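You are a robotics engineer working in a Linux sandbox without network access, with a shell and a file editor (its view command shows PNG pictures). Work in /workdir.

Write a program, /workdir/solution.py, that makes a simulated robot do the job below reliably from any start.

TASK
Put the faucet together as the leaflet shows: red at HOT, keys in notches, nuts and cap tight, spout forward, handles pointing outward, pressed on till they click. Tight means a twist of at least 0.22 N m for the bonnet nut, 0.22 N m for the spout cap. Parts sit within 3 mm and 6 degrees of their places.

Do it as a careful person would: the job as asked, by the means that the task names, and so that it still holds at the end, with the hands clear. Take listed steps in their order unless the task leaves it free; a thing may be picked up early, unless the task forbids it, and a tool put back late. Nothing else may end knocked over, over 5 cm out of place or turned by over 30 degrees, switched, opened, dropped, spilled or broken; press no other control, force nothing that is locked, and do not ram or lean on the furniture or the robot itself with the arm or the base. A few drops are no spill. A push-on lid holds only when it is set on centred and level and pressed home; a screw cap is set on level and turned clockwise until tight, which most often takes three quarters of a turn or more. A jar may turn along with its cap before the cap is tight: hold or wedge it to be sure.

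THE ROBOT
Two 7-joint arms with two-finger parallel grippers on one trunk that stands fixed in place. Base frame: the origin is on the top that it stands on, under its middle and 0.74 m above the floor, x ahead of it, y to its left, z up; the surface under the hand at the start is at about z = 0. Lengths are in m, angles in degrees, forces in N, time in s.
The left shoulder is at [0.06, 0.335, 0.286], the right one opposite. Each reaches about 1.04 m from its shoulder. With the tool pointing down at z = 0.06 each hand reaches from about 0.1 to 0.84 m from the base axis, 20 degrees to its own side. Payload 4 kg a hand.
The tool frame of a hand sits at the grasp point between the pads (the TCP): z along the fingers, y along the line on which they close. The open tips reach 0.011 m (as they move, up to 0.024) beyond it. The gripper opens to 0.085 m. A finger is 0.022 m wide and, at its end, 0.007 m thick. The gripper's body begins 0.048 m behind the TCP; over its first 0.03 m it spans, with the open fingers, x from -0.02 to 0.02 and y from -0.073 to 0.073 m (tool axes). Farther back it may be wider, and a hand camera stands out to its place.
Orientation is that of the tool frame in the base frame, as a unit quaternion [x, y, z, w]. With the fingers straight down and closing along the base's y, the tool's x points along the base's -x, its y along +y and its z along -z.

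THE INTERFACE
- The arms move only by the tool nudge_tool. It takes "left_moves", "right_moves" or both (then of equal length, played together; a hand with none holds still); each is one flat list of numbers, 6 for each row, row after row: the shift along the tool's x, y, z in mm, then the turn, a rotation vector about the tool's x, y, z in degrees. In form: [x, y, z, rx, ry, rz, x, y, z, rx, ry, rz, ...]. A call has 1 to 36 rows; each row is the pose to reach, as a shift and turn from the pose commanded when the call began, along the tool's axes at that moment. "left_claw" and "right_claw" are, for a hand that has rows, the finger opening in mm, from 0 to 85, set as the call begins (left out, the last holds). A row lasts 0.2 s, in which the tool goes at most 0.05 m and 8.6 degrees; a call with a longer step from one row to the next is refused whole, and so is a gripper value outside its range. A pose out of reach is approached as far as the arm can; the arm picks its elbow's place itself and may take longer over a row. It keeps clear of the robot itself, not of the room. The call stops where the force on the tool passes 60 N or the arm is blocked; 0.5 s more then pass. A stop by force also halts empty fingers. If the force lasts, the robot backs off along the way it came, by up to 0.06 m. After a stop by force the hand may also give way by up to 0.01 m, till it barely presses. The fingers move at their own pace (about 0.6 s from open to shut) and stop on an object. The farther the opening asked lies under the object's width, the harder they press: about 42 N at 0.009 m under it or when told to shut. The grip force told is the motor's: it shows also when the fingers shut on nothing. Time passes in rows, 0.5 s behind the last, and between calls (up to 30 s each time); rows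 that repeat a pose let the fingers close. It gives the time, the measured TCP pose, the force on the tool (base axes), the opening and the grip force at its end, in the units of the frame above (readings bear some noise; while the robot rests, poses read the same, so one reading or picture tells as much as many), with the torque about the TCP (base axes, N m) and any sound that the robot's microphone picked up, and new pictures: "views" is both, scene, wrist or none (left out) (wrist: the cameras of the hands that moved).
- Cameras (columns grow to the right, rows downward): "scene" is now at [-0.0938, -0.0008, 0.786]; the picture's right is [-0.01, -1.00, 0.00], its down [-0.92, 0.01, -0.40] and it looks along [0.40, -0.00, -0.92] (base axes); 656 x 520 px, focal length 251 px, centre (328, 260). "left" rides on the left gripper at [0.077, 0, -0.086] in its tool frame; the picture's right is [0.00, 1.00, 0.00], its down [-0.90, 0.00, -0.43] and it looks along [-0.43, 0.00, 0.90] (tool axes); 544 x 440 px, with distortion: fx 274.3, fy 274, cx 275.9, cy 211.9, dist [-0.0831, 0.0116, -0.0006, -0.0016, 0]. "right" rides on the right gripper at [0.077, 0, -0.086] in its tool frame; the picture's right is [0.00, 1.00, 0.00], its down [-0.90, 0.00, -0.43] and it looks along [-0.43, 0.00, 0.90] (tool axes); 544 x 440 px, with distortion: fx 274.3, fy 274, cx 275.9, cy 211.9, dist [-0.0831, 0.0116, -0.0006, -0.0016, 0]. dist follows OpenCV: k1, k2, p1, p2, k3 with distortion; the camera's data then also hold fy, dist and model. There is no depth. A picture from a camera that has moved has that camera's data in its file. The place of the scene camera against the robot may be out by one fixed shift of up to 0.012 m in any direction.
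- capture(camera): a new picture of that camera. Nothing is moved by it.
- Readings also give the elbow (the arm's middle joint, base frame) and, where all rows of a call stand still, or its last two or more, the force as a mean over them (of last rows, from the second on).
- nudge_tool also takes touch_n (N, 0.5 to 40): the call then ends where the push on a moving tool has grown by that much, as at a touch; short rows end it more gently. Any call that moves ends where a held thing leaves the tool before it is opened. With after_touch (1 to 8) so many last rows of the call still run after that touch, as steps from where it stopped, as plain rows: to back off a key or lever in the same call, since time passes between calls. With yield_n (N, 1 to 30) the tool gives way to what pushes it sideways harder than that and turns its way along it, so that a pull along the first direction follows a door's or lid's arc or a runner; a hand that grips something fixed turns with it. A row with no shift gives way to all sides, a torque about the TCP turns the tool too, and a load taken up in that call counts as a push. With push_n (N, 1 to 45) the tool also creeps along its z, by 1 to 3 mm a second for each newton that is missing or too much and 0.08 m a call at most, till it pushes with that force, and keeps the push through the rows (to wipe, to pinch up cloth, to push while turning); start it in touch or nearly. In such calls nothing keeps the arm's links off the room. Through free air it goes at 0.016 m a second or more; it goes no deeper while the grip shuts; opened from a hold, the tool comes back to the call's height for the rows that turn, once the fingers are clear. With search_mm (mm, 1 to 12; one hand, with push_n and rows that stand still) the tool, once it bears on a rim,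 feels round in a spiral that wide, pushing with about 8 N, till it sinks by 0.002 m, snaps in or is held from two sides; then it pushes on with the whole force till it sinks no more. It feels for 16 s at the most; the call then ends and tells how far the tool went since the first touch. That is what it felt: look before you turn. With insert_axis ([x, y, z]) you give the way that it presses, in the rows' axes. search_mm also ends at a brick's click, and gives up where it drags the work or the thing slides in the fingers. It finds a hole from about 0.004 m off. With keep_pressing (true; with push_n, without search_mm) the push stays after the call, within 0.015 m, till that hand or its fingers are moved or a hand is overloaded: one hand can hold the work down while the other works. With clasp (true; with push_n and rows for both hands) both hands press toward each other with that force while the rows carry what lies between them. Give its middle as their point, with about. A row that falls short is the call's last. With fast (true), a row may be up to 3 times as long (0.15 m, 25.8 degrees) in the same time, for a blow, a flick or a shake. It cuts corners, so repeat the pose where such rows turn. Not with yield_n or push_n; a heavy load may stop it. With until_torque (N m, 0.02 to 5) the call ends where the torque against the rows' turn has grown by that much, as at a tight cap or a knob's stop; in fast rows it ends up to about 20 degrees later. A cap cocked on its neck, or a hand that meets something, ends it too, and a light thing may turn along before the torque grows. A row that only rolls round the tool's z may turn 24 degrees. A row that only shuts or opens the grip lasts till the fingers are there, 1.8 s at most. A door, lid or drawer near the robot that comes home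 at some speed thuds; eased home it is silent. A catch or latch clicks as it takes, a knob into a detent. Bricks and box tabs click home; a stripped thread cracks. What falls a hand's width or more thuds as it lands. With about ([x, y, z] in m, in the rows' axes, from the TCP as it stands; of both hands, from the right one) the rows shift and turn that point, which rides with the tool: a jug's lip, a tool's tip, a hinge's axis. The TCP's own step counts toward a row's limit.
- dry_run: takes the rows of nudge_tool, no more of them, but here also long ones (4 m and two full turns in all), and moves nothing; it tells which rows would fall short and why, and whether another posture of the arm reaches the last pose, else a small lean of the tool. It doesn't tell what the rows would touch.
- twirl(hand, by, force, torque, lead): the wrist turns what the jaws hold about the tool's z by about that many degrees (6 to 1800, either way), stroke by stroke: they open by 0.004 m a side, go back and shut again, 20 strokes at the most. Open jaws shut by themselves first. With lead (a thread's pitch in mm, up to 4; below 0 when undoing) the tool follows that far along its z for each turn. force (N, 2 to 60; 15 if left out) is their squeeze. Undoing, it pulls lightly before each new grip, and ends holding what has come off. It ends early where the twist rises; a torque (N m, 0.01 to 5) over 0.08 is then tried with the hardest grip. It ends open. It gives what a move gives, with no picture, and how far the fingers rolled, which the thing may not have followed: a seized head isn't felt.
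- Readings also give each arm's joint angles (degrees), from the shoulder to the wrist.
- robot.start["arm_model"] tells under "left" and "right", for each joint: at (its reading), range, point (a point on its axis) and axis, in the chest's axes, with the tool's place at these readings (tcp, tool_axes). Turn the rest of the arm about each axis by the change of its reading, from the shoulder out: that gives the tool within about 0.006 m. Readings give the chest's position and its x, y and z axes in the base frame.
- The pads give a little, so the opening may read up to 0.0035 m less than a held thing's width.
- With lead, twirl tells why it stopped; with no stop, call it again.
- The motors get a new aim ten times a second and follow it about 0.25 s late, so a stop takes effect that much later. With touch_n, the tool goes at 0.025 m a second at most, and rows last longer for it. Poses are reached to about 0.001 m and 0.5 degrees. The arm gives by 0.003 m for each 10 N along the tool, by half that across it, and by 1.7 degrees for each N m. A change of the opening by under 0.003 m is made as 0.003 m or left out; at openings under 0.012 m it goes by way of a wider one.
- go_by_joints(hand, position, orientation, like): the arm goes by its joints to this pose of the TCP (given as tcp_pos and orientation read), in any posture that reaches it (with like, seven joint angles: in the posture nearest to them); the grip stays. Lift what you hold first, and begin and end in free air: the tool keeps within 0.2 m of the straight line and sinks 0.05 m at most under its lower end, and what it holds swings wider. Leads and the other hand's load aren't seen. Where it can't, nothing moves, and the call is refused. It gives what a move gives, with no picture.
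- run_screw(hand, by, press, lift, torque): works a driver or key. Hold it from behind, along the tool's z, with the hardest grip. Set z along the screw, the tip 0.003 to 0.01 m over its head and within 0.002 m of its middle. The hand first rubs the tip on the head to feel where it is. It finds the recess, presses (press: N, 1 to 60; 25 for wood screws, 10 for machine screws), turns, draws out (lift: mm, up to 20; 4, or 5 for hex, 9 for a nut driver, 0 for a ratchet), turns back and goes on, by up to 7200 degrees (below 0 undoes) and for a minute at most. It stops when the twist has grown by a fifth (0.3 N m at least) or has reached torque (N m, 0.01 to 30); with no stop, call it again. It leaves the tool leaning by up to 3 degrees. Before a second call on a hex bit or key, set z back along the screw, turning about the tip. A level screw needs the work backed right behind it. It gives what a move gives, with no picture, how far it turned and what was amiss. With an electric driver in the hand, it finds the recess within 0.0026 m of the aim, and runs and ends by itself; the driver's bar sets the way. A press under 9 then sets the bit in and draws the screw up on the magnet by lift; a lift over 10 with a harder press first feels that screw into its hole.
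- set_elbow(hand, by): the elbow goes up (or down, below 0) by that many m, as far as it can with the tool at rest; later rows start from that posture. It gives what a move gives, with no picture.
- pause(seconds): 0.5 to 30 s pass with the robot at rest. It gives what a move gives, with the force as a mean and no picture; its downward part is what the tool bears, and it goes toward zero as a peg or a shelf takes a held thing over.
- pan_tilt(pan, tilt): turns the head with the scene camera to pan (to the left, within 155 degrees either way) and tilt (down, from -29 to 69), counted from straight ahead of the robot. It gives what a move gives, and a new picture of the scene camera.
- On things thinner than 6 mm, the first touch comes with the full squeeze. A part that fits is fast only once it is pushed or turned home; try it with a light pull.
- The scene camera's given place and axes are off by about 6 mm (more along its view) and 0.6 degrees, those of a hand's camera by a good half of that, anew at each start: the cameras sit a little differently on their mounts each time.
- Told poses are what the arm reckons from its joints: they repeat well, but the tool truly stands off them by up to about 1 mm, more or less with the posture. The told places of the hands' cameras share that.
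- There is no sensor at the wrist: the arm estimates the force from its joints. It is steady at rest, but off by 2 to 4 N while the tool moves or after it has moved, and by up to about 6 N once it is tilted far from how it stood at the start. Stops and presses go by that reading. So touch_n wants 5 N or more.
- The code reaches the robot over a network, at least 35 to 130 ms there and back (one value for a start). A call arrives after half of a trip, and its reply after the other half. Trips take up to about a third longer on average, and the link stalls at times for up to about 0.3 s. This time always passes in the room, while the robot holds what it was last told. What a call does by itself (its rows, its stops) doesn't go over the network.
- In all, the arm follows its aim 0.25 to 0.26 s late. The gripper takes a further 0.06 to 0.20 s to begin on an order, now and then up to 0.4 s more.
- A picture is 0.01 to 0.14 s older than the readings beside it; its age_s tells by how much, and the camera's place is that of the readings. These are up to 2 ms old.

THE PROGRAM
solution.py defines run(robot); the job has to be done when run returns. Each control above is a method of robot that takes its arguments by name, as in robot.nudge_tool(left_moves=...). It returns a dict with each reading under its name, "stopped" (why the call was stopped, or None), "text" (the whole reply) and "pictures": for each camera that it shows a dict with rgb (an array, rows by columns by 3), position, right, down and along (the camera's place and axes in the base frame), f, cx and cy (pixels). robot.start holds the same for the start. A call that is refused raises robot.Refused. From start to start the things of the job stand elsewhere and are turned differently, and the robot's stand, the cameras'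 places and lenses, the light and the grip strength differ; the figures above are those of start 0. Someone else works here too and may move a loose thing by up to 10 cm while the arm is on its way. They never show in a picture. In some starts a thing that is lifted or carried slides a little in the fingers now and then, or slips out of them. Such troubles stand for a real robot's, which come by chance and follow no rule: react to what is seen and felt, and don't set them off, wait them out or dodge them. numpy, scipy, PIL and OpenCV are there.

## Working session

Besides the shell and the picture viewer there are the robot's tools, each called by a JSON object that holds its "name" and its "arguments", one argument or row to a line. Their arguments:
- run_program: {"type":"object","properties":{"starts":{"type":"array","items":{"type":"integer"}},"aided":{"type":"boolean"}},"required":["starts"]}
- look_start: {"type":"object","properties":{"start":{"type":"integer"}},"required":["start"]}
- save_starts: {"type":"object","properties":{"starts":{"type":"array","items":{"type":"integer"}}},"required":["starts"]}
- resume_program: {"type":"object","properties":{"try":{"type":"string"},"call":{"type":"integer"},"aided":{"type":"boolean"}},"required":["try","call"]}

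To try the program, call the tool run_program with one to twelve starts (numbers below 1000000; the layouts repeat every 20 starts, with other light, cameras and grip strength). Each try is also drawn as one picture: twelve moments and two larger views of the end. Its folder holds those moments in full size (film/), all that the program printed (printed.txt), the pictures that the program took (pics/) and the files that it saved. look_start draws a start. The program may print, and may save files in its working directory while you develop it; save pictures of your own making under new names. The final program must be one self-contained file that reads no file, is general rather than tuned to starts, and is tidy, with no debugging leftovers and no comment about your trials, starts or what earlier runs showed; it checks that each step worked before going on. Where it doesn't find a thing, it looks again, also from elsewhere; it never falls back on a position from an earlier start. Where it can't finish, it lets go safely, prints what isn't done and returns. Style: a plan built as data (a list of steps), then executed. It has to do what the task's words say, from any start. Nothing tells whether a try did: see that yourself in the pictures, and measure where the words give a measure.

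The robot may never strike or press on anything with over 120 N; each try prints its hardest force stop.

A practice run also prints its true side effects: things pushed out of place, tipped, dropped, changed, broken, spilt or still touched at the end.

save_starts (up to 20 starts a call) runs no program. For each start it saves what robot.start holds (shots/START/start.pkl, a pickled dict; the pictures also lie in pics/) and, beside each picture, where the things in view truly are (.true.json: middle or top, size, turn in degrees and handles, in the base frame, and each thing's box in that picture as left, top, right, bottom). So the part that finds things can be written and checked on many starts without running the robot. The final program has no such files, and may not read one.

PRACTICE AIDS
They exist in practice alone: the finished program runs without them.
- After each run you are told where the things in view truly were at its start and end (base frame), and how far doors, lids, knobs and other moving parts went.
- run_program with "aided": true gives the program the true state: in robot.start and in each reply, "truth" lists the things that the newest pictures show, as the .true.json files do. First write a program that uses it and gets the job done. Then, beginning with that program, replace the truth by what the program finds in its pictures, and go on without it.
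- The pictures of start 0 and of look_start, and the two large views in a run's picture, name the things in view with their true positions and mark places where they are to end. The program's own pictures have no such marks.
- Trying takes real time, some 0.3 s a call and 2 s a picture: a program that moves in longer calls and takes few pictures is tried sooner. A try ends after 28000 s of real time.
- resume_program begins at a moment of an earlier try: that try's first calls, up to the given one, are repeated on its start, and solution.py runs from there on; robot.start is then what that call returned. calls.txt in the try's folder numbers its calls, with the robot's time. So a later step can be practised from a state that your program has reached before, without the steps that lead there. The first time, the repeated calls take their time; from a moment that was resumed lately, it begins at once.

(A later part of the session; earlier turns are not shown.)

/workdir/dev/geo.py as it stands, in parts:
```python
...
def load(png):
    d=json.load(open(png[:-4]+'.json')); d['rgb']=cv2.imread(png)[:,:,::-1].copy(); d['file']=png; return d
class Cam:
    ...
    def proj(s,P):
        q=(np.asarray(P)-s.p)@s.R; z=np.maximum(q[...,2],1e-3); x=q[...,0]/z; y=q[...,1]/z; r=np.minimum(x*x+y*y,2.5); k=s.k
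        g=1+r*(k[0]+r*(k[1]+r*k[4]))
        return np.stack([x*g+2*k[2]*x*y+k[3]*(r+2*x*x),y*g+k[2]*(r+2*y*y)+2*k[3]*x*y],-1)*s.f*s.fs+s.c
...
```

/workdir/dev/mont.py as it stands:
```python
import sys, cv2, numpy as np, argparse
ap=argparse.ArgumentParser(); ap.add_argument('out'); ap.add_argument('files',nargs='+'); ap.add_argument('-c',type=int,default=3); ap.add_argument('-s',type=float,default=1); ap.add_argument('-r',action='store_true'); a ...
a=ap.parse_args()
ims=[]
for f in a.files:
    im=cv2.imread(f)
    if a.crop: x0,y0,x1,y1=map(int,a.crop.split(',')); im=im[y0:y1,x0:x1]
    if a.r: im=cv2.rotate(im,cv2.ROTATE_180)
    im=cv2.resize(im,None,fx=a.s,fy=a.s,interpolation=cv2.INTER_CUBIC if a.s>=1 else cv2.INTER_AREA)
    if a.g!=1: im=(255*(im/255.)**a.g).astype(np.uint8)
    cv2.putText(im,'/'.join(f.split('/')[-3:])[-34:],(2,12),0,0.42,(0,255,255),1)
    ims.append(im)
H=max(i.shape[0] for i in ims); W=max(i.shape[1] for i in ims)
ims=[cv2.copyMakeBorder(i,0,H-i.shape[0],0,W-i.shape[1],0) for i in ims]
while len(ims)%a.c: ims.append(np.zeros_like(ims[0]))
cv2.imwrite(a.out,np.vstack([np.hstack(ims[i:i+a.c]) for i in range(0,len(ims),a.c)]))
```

View /tmp/m.png

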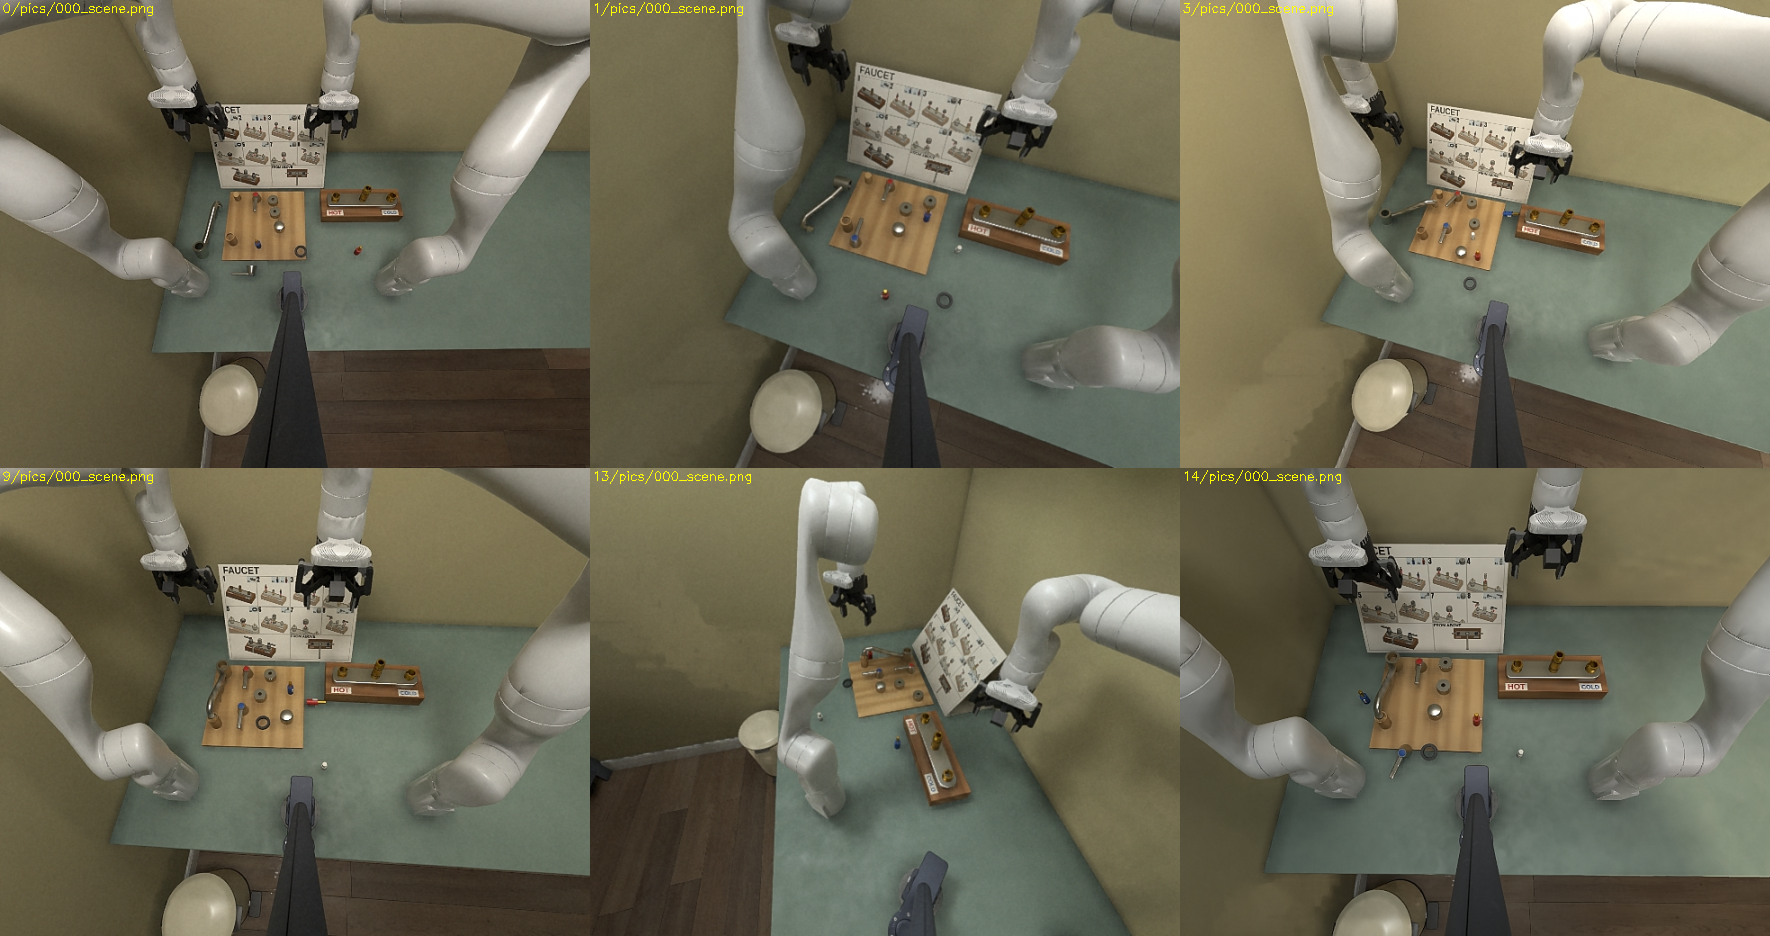

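```bash
cd /workdir; python3 - <<'E'
import json,glob,pickle,numpy as np
for s in range(20):
    T={}
    for c in ('scene','left','right'):
        d=json.load(open(f'shots/{s}/pics/000_{c}.true.json'))
        if s==0 and c=='scene': print(type(d), str(d)[:700])
        for t in (d if isinstance(d,list) else d.get('things',d.get('truth'))):
            T[(t['name'],tuple(t['centre']))]=t
    st=pickle.load(open(f'shots/{s}/start.pkl','rb'))
    print(s,' | '.join(f"{t['name'].replace(' cartridge','').replace(' handle','').replace('bonnet ','').replace('bearing ','').replace('spout cap','cap').replace(' valve','')[:6]} {t['centre'][0]*100:.0f},{t['centre'][1]*100:.0f}"+(f" y{t['yaw']:.0f}" if any(k in t['name'] for k in('handle','body','board','cartr')) or t['name']=='spout' else '')+(f" T{t['tilt']:.0f}" if t.get('tilt',0)>2 else '') for t in sorted(T.values(),key=lambda t:t['name'])))
print(st.keys()); print(st['arm_model']['left'])
print(st['text'][:1500])
E
```

```text
<class 'dict'> {'time_s': 0.0, 'things': [{'name': 'red cartridge', 'centre': [0.168, -0.235, 0.031], 'size': [0.023, 0.02, 0.062], 'yaw': -60.0, 'tilt': 0, 'foot_top_z': [0.0, 0.062], 'box': [393, 273, 403, 284]}, {'name': 'blue cartridge', 'centre': [0.193, 0.121, 0.04], 'size': [0.023, 0.02, 0.062], 'yaw': -6.0, 'tilt': 0, 'foot_top_z': [0.009, 0.071], 'box': [283, 266, 291, 277]}, {'name': 'bearing ring', 'centre': [0.17, -0.031, 0.013], 'size': [0.042, 0.042, 0.008], 'yaw': 165.0, 'tilt': 0, 'foot_top_z': [0.009, 0.017], 'box': [327, 273, 341, 286]}, {'name': 'spout', 'centre': [0.261, 0.301, 0.032], 'size': [0.041, 0.218, 0.101], 'yaw': 79.0, 'tilt': 14, 'foot_top_z': [-0.044, 0.107], 'box': [214, 22
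0 ring 17,-3 | blue 19,12 y-6 | nut 38,7 | nut 32,6 | cold 10,17 y-92 T101 | faucet 35,-26 y-90 | faucet 28,10 y-90 | hot 37,14 y0 | leafle 54,8 | red 17,-24 y-60 | spout 26,30 y79 T14 | cap 26,5
1 ring 14,-7 | blue 36,4 y-34 | nut 42,5 | nut 37,12 | cold 25,23 y-176 | divert 29,-7 | faucet 40,-21 y-90 | faucet 34,15 y-90 | hot 42,19 y0 | leafle 60,16 | red 10,9 y138 | spout 32,36 y180 T90 | cap 30,12
2 ring 20,-4 | blue 13,15 y-141 | nut 43,24 | nut 36,23 | cold 30,30 y-14 | divert 25,15 | faucet 40,-11 y-90 | faucet 33,26 y-90 | hot 41,30 y0 | leafle 59,22 | red 44,46 y-40 | spout 35,38 y-90 | cap 21,20
3 ring 13,10 | blue 43,2 y176 T71 | nut 44,18 | nut 35,14 | cold 28,24 y0 | divert 29,14 | faucet 40,-16 y-90 | faucet 34,20 y-90 | hot 43,25 y-23 | leafle 59,18 | red 22,10 y105 | spout 34,40 y30 T11 | cap 23,16
4 ring 18,-0 T22 | blue 28,34 y-54 | nut 40,12 | nut 31,13 | cold 2,14 y64 | divert 38,34 | faucet 35,-21 y-90 | faucet 28,15 y-90 | hot 37,19 y0 | leafle 54,13 | red 36,6 y82 | spout 31,26 y-90 | cap 21,8
5 ring 20,-13 | blue 25,7 y101 | nut 44,8 | nut 38,5 | cold 22,18 y-166 | divert 44,1 | faucet 40,-21 y-90 | faucet 34,15 y-90 | hot 42,19 y0 | leafle 59,13 | red 6,-11 y139 | spout 36,26 y-90 | cap 30,12
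6 ring 14,10 | blue 46,3 y-179 | nut 36,3 | nut 40,10 | cold 39,22 y-47 | divert 34,27 | faucet 20,-15 y-135 | faucet 40,15 y-137 | hot 48,12 y-47 | leafle 58,-4 | red 52,33 y-127 | spout 50,21 y-137 | cap 28,10
7 ring 16,6 | blue 27,2 y-159 | nut 43,24 | nut 37,19 | cold 27,29 y0 | divert 30,-2 | faucet 40,-11 y-90 | faucet 33,25 y-90 | hot 41,31 y9 | leafle 59,23 | red 8,16 y150 | spout 33,45 y-130 T17 | cap 22,21
8 ring 18,30 T19 | blue 22,7 y19 | nut 44,21 | nut 36,17 | cold 28,29 y0 | divert 44,45 | faucet 40,-11 y-90 | faucet 34,25 y-90 | hot 44,29 y0 | leafle 60,21 | red 14,17 y146 | spout 36,36 y-90 | cap 24,15
9 ring 25,13 | blue 36,5 y-140 | nut 42,12 | nut 34,14 | cold 26,19 y2 | divert 12,-6 | faucet 40,-21 y-90 | faucet 32,15 y-88 | hot 40,20 y2 | leafle 59,6 | red 33,-4 y2 T90 | spout 34,27 y-88 | cap 27,5
10 ring 38,-1 T15 | blue 43,36 y171 | nut 45,7 | nut 38,12 | cold 29,15 y-13 | divert 18,-12 | faucet 40,-21 y-90 | faucet 34,15 y-90 | hot 42,19 y0 | leafle 59,13 | red 12,2 y-100 | spout 36,26 y-90 | cap 21,12
11 ring 21,8 | blue 41,42 y12 | nut 39,8 | nut 37,16 | cold 24,26 y-180 | divert 48,3 | faucet 40,-16 y-90 | faucet 34,20 y-90 | hot 39,25 y0 | leafle 59,18 | red 31,24 y155 | spout 36,32 y-90 | cap 24,17
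12 ring 26,-13 | blue 46,2 y-52 | nut 45,8 | nut 33,17 | cold 20,22 y-63 | faucet 40,-21 y-90 | faucet 34,15 y-90 | hot 42,19 y0 | leafle 59,13 | red 30,7 y120 | spout 36,26 y-90 | cap 23,10
13 ring 46,57 T14 | blue 32,25 y12 | nut 54,29 | nut 56,38 | cold 55,50 y-45 | divert 27,55 | faucet 35,13 y-135 | faucet 56,44 y-135 | hot 64,41 y-45 | leafle 74,25 | red 64,58 y103 | spout 65,50 y-135 | cap 50,44
14 ring 13,12 T20 | blue 28,32 y-160 | nut 40,9 | nut 32,10 | cold 10,20 y-27 T24 | divert 12,-11 | faucet 35,-21 y-90 | faucet 28,13 y-92 | hot 36,17 y-2 | leafle 54,13 | red 21,-0 y-93 | spout 31,25 y-92 | cap 24,12
15 ring 34,34 | blue 24,3 y-72 | nut 42,4 | nut 36,6 | cold 28,14 y0 | divert 41,30 | faucet 40,-26 y-90 | faucet 34,10 y-90 | hot 42,14 y0 | leafle 60,6 | red 17,-20 y153 | spout 36,22 y-90 | cap 30,6
16 ring 65,56 | blue 52,25 y-6 | nut 61,26 | nut 45,27 | cold 52,48 y-35 | divert 58,39 | faucet 35,6 y-135 | faucet 56,36 y-135 | hot 64,34 y-45 | leafle 73,16 | red 23,47 y19 | spout 65,43 y-135 | cap 48,34
17 ring 25,-12 | blue 35,-7 y-49 | nut 41,-2 | nut 33,-0 | cold 28,14 y0 | divert 20,-1 | faucet 40,-26 y-90 | faucet 34,10 y-90 | hot 42,14 y0 | leafle 60,13 | red 12,10 y134 | spout 36,22 y-90 | cap 22,8
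18 ring 14,-2 | blue 17,-13 y157 | nut 46,8 | nut 39,9 | cold 28,19 y0 | divert 33,5 | faucet 40,-21 y-90 | faucet 34,15 y-90 | hot 42,19 y0 | leafle 60,14 | red 29,6 y78 | spout 37,34 y-27 T11 | cap 26,13
19 ring 22,23 | blue 28,36 y-114 | nut 54,12 | nut 51,17 | cold 41,36 y13 | divert 50,29 | faucet 28,-8 y-135 | faucet 48,22 y-135 | hot 57,19 y-45 | leafle 65,2 | red 62,34 y160 | spout 58,29 y-135 | cap 45,23
dict_keys(['stopped', 'text', 'time_s', 'left_tcp_pos', 'left_orientation', 'left_force', 'left_moment', 'left_width', 'left_gripper_force', 'left_joint angles', 'left_elbow', 'right_tcp_pos', 'right_orientation', 'right_force', 'right_moment', 'right_width', 'right_gripper_force', 'right_joint angles', 'right_elbow', 'chest position', 'chest axes', 'head pan, tilt', 'pictures', 'arm_model'])
{'at': [2.17, 11.87, 37.59, 85.66, -7.25, 84.95, -144.5], 'range': [[-175.0, 175.0], [-126.0, 126.0], [-175.0, 175.0], [2.0, 145.0], [-175.0, 175.0], [-117.0, 117.0], [-175.0, 175.0]], 'point': [[0.06, 0.33, -0.1283], [0.0602, 0.3354, 0.0], [0.1037, 0.3401, 0.2059], [0.1506, 0.3333, 0.411], [0.3233, 0.4486, 0.3918], [0.4093, 0.5096, 0.3824], [0.4093, 0.5094, 0.2149]], 'axis': [[0.0, 0.0, -1.0], [0.0378, 0.9993, 0.0], [0.2056, -0.0078, 0.9786], [-0.5666, 0.8144, 0.1255], [0.8112, 0.578, -0.0885], [-0.5803, 0.8144, -0.0001], [-0.0003, -0.0004, -1.0]], 'slides': [False, False, False, False, False, False, False], 'tcp': [0.4093, 0.5094, 0.0729], 'tool_axes': [[-1.0, 0.0004, 0.0003], [0.0004, 1.0, -0.0004], [-0.0003, -0.0004, -1.0]]}
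time_s: 0.0
left_tcp_pos: [0.4093, 0.5094, 0.3585]
left_orientation: [0.0, 1.0, 0.0, 0.0]
left_force: [0.0, 0.0, 0.0]
left_moment: [0.0, 0.0, 0.0]
left_width: 0.0852
left_gripper_force: 0.2
left_joint angles: [2.2, 11.9, 37.6, 85.7, -7.2, 85.0, -144.5]
left_elbow: [0.151, 0.333, 0.6972]
right_tcp_pos: [0.376, 0.0072, 0.3219]
right_orientation: [0.0, 1.0, 0.001, 0.0]
right_force: [0.0, 0.0, 0.0]
right_moment: [0.0, 0.0, 0.0]
right_width: 0.0852
right_gripper_force: 0.0
right_joint angles: [46.4, 21.1, -0.3, 77.5, 0.1, 81.4, 133.2]
right_elbow: [0.1681, -0.224, 0.6779]
chest position: [0.0, 0.0002, 0.2859]
chest axes: [[1.0, -0.0002, 0.0], [0.0002, 1.0, 0.0], [0.0, 0.0, 1.0]]
head pan, tilt: [12.2, 55.5]
```

```bash
cd /workdir; python3 dev/mont.py /tmp/m.png runs/003_start5/{red_1,p_diverter_valve2_a,p_bonnet_nut5_a,p_cold_handle8_a,p_spout_cap9_a,ring}.png -c 3 -s 1.15; ls runs/004_start5/pics/*.png runs/006_start5/pics/*.png runs/009_start5/pics/*.png| xargs -n1 basename | tr '\n' ' '
```

```text
000_left.png 000_right.png 000_scene.png 008_right.png 010_right.png 013_right.png 015_right.png 017_right.png 020_right.png 022_right.png 024_right.png 027_right.png 029_right.png 031_right.png 034_right.png 036_right.png 039_right.png 042_right.png 045_right.png 047_right.png 052_left.png 055_left.png 057_left.png 060_left.png 062_left.png 064_left.png 000_left.png 000_right.png 000_scene.png 006_right.png 008_right.png 015_right.png 017_right.png 020_right.png 023_right.png 029_right.png 031_right.png 037_right.png 039_right.png 042_right.png 045_right.png 132_left.png 136_left.png 139_left.png 141_left.png 144_left.png 146_left.png 148_left.png 153_left.png 158_right.png 162_right.png 166_right.png 168_right.png 171_right.png 173_right.png 176_right.png 
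```

View /tmp/m.png

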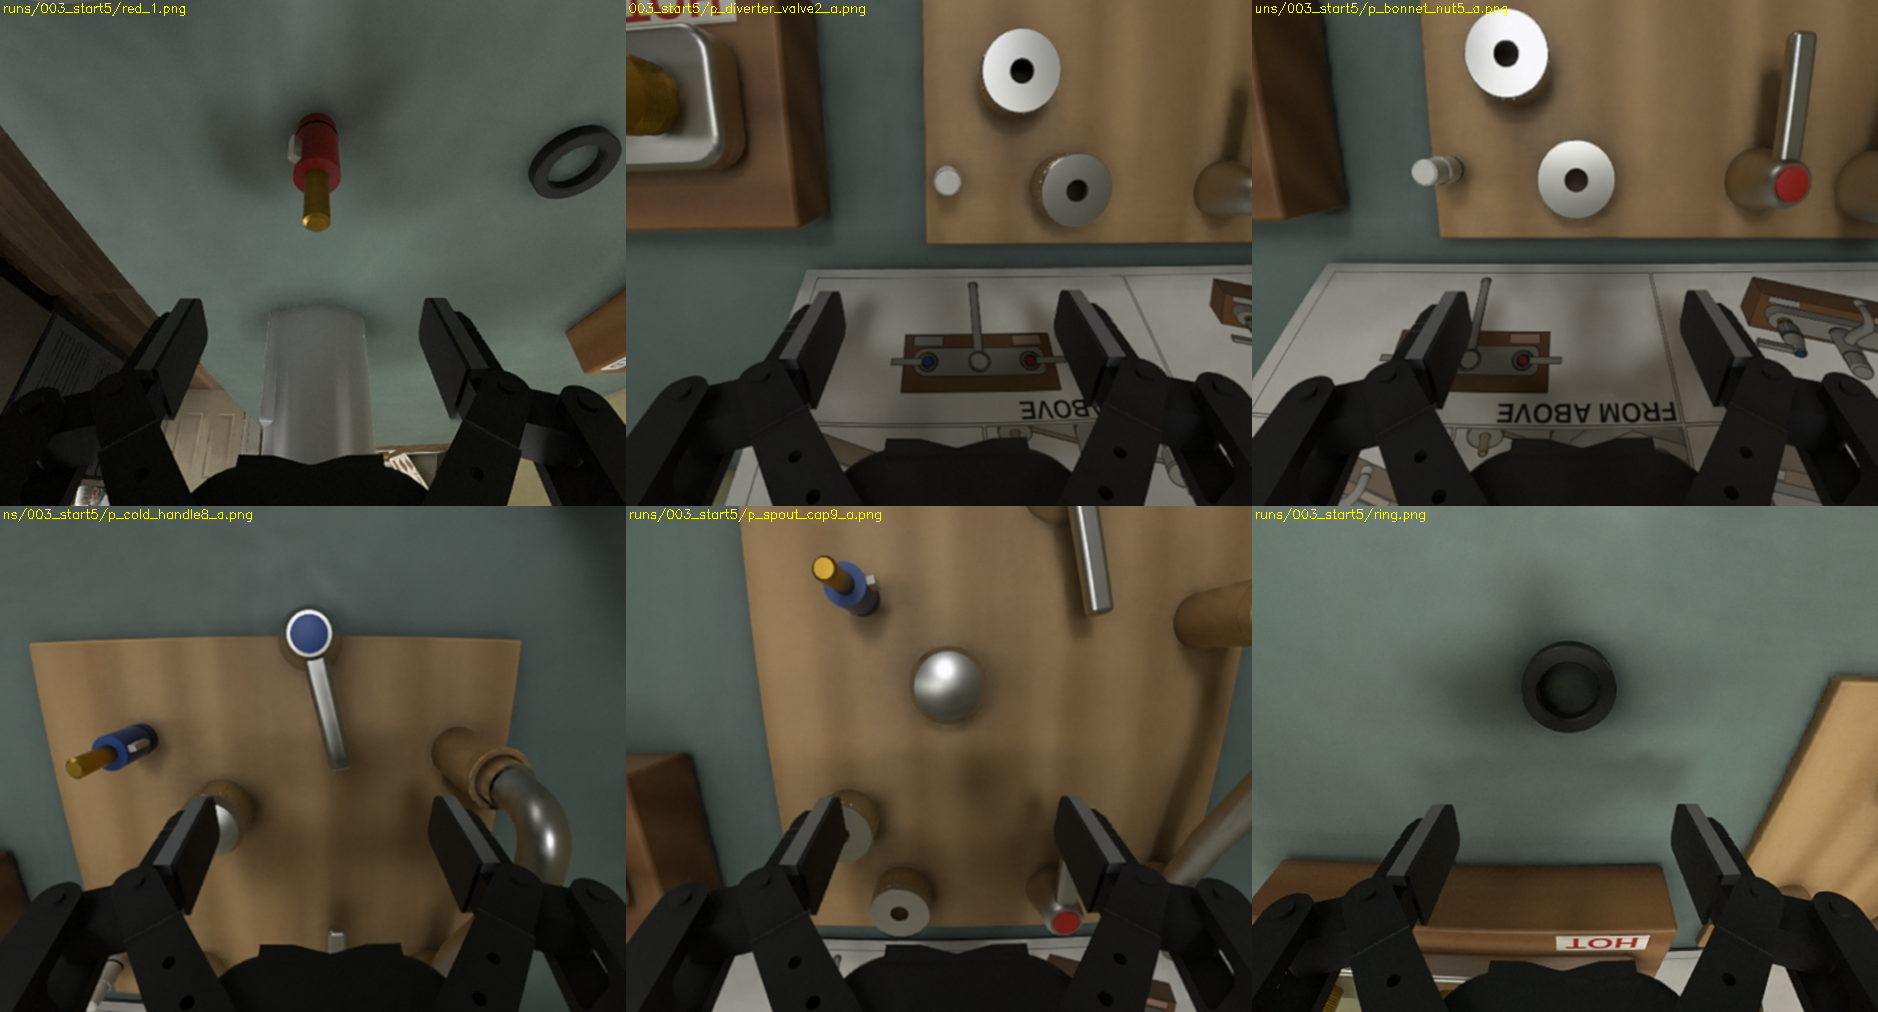

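```bash
cd /workdir; ls runs/007_start5/pics/*.png runs/010_start5/pics/*.png| xargs -n1 basename | tr '\n' ' '; python3 dev/mont.py /tmp/m.png runs/006_start5/pics/{008,015,029,039}_right.png runs/009_start5/pics/{136,141,144}_left.png runs/009_start5/pics/{162,166,176}_right.png $(ls runs/010_start5/pics/1*_left.png | sed -n '2,3p') -c 4 -s 1.7 --crop 140,90,410,340
```

```text
058_right.png 060_right.png 063_right.png 066_right.png 070_right.png 080_right.png 083_right.png 086_right.png 089_right.png 093_right.png 103_right.png 105_right.png 108_right.png 118_right.png 120_right.png 123_right.png 182_left.png 185_left.png 190_left.png 192_left.png 195_left.png 198_left.png 200_left.png 202_left.png 204_left.png 206_left.png 212_right.png 215_right.png 219_right.png 221_right.png 224_right.png 227_right.png 229_right.png 231_right.png 233_right.png 235_right.png 
```

View /tmp/m.png

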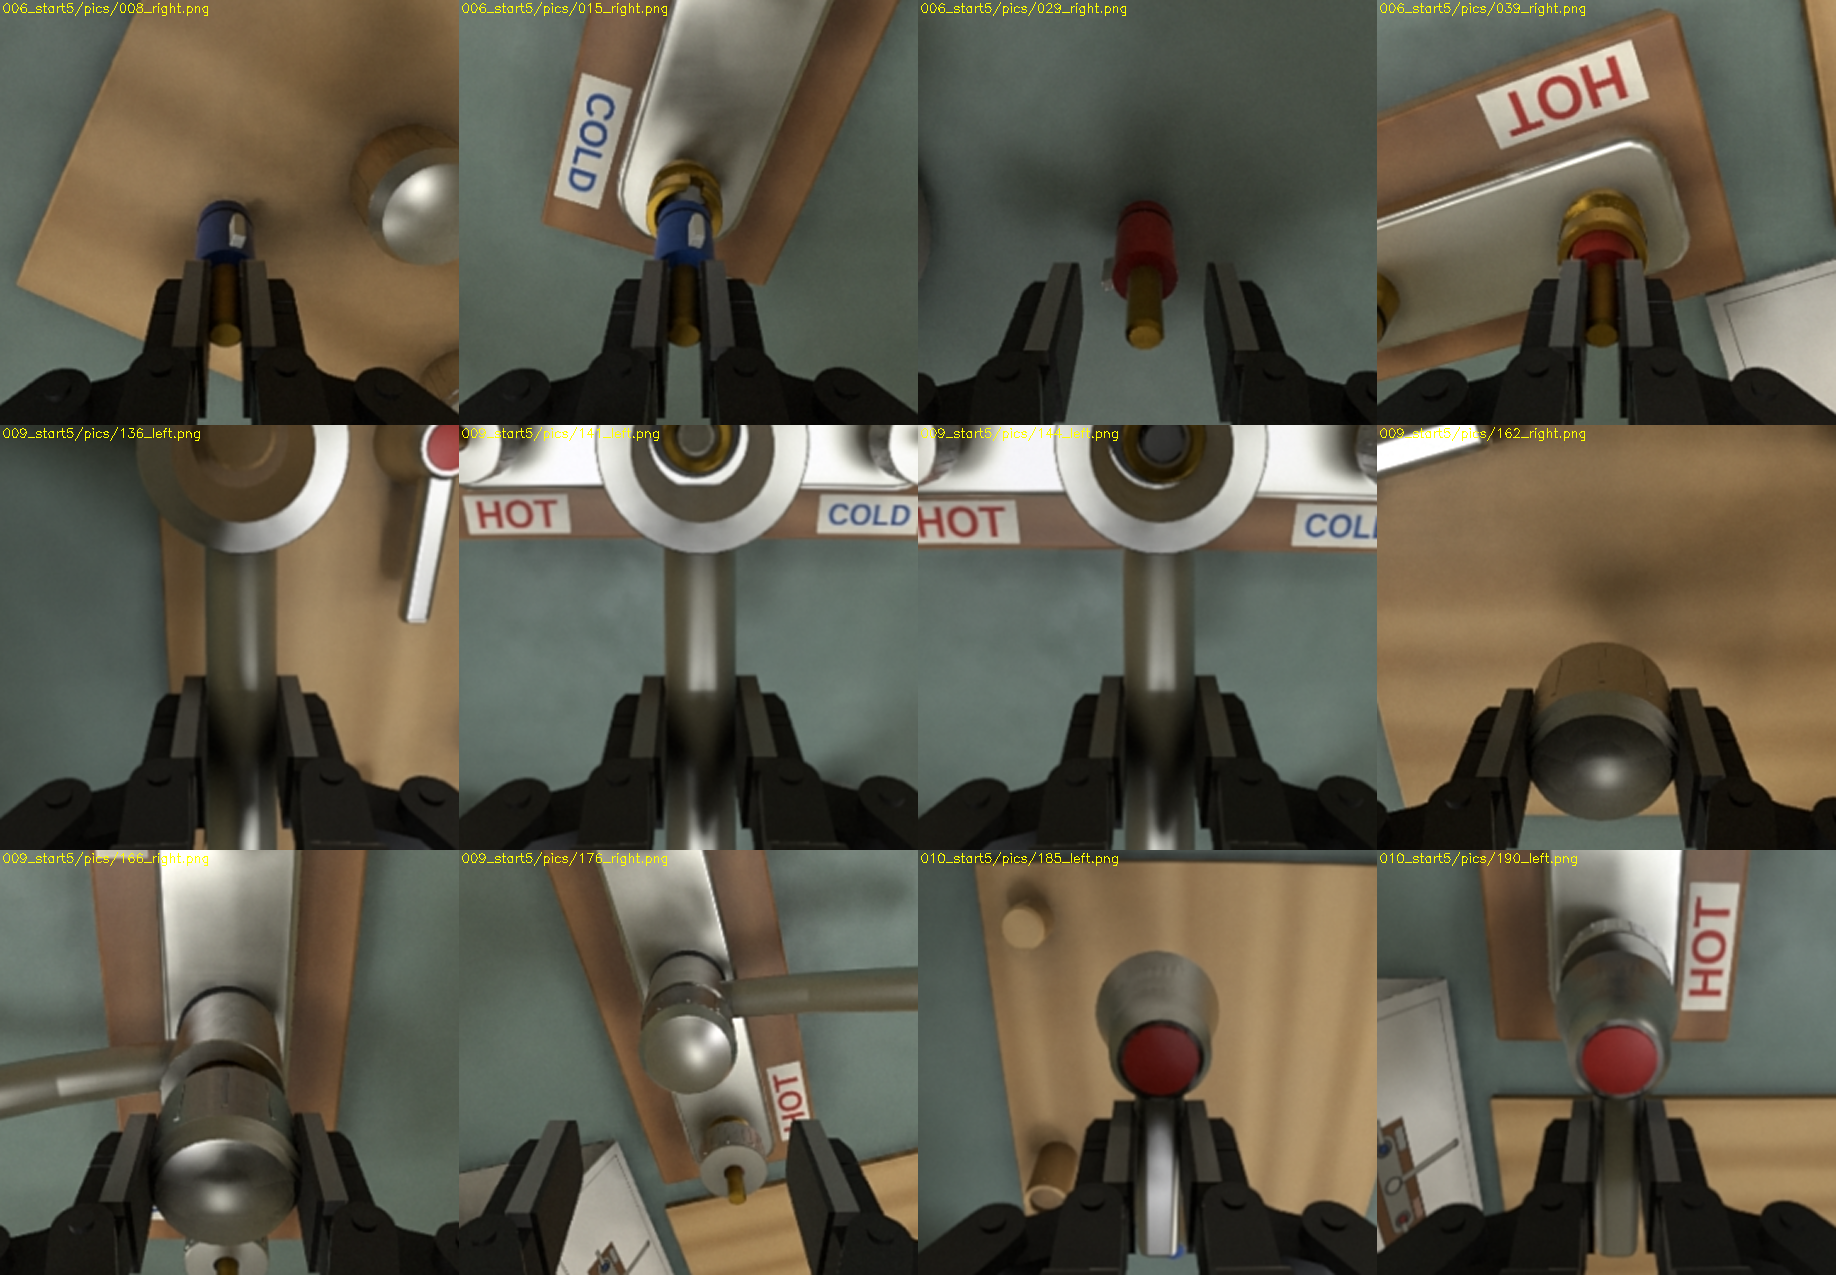

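```bash
cd /workdir; python3 - <<'E'
import sys; sys.path.insert(0,'dev')
from geo import *
np.set_printoptions(precision=2,suppress=True,linewidth=200)
import matplotlib
print(matplotlib.__version__)
E
python3 - <<'E'
import sys; sys.path.insert(0,'/workdir/dev')
from geo import *
np.set_printoptions(precision=2,suppress=True,linewidth=200)
for s in range(0,20):
    out=[]
    for c in ('scene','left','right'):
        d=load(f'/workdir/shots/{s}/pics/000_{c}.png'); C=Cam(d)
        T={t['name']:t for cc in ('scene','left','right') for t in json.load(open(f'/workdir/shots/{s}/pics/000_{cc}.true.json'))['things']}
        b=[t for n,t in T.items() if 'body' in n][0]; R=Rot.from_euler('z',b['yaw']+90,degrees=True).as_matrix()
        g=np.array([[x,y,0] for x in np.arange(-.45,.08,.01) for y in np.arange(-.4,.68,.01) if not(x>-.25 and .15<y<.55) and not(x>-.1 and abs(y)<.18)])@R.T+[b['centre'][0],b['centre'][1],0]
        uv=C.proj(g); H,W=d['rgb'].shape[:2]; ok=(uv[:,0]>0)&(uv[:,0]<W-1)&(uv[:,1]>0)&(uv[:,1]<(H-1 if c=='scene' else 250))
        im=cv2.GaussianBlur(d['rgb'],(0,0),1).astype(float)+3; px=im[uv[ok,1].astype(int),uv[ok,0].astype(int)]
        if len(px)<30: out.append('-'); continue
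        f=np.c_[np.log(px[:,0]/px[:,1]),np.log(px[:,2]/px[:,1]),px[:,1]]
        m=np.median(f,0); out.append(f'{m} {np.median(np.abs(f-m),0)*1.48}')
    print(s,' | '.join(out))
E
```

```text
0 [ -0.08  -0.12 110.  ] [ 0.02  0.02 11.84] | [-0.11 -0.11 96.  ] [0.01 0.01 5.92] | -
1 [ -0.1   -0.11 106.  ] [ 0.02  0.02 11.84] | [-0.06 -0.16 71.  ] [0.02 0.02 4.44] | [ -0.21  -0.08 129.  ] [ 0.02  0.02 10.36]
2 [-0.07 -0.11 89.  ] [ 0.02  0.02 10.36] | [-0.07 -0.13 80.  ] [0.01 0.02 7.4 ] | [ -0.08  -0.13 121.  ] [0.01 0.01 8.88]
3 [ -0.08  -0.13 131.  ] [ 0.01  0.02 17.76] | [-0.05 -0.17 95.5 ] [0.01 0.01 6.66] | [ -0.06  -0.15 109.  ] [0.01 0.02 5.92]
4 [-0.05 -0.18 90.  ] [ 0.02  0.02 10.36] | [-0.08 -0.19 89.  ] [0.01 0.01 8.88] | [-0.07 -0.19 84.  ] [ 0.01  0.02 19.24]
5 [-0.13 -0.07 96.  ] [ 0.02  0.02 10.36] | [-0.13 -0.08 87.  ] [ 0.01  0.01 11.84] | [-0.11 -0.1  95.  ] [ 0.01  0.02 11.84]
6 [ -0.06  -0.11 105.  ] [ 0.01  0.01 20.72] | [ -0.11  -0.12 111.  ] [ 0.01  0.01 14.8 ] | [-0.07 -0.14 88.  ] [ 0.01  0.02 10.36]
7 [ -0.14  -0.07 116.  ] [ 0.02  0.02 11.84] | [-0.08 -0.11 88.  ] [0.02 0.02 8.88] | [ -0.09  -0.12 112.  ] [0.01 0.02 8.88]
8 [ -0.12  -0.1  104.  ] [ 0.02  0.02 16.28] | [-0.11 -0.13 77.5 ] [0.01 0.02 6.66] | [ -0.11  -0.12 109.  ] [0.01 0.01 4.44]
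9 [ -0.09  -0.14 115.  ] [ 0.02  0.02 16.28] | [-0.11 -0.14 86.  ] [0.01 0.01 7.4 ] | [ -0.07  -0.14 116.  ] [ 0.01  0.02 14.8 ]
10 [ -0.1   -0.15 109.  ] [ 0.01  0.01 14.8 ] | [-0.05 -0.19 93.  ] [ 0.01  0.02 14.8 ] | [-0.08 -0.18 85.  ] [ 0.01  0.01 11.84]
11 [ -0.11  -0.1  116.  ] [ 0.01  0.01 14.8 ] | [-0.08 -0.14 95.  ] [ 0.01  0.02 15.54] | [ -0.11  -0.12 147.  ] [ 0.01  0.01 13.32]
12 [ -0.08  -0.13 126.  ] [ 0.02  0.02 16.28] | [ -0.1   -0.14 105.  ] [ 0.01  0.01 13.32] | [ -0.11   0.01 110.  ] [ 0.01  0.02 22.2 ]
13 [ -0.12  -0.1  120.  ] [ 0.03  0.02 16.28] | [ -0.12  -0.11 121.  ] [0.01 0.01 7.4 ] | [ -0.12  -0.1  151.  ] [0.01 0.01 5.92]
14 [ -0.1  -0.1 112. ] [ 0.03  0.02 14.8 ] | [-0.1  -0.11 94.  ] [0.01 0.01 5.92] | [ -0.07  -0.14 105.  ] [0.01 0.01 2.96]
15 [ -0.11  -0.11 124.  ] [ 0.02  0.02 23.68] | [ -0.1   -0.12 110.  ] [ 0.01  0.02 17.76] | [ -0.07  -0.15 139.  ] [0.01 0.01 5.92]
16 [ -0.07  -0.09 104.  ] [ 0.02  0.02 13.32] | [ -0.11  -0.09 105.  ] [ 0.01  0.01 11.84] | [ -0.08  -0.11 107.  ] [0.01 0.01 4.44]
17 [ -0.06  -0.14 110.  ] [ 0.01  0.02 16.28] | [ -0.03  -0.15 112.  ] [ 0.01  0.02 22.94] | [ -0.08  -0.15 113.  ] [0.01 0.01 7.4 ]
18 [ -0.07  -0.13 129.  ] [ 0.01  0.02 17.76] | [-0.08 -0.14 89.  ] [ 0.01  0.03 14.8 ] | [ -0.1   -0.14 114.  ] [0.01 0.01 7.4 ]
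19 [ -0.1   -0.13 106.  ] [ 0.01  0.02 17.76] | [ -0.08  -0.14 135.  ] [ 0.01  0.01 19.24] | [ -0.1   -0.14 108.  ] [ 0.01  0.01 11.84]Traceback (most recent call last):
  File "<stdin>", line 4, in <module>
ModuleNotFoundError: No module named 'matplotlib'
```

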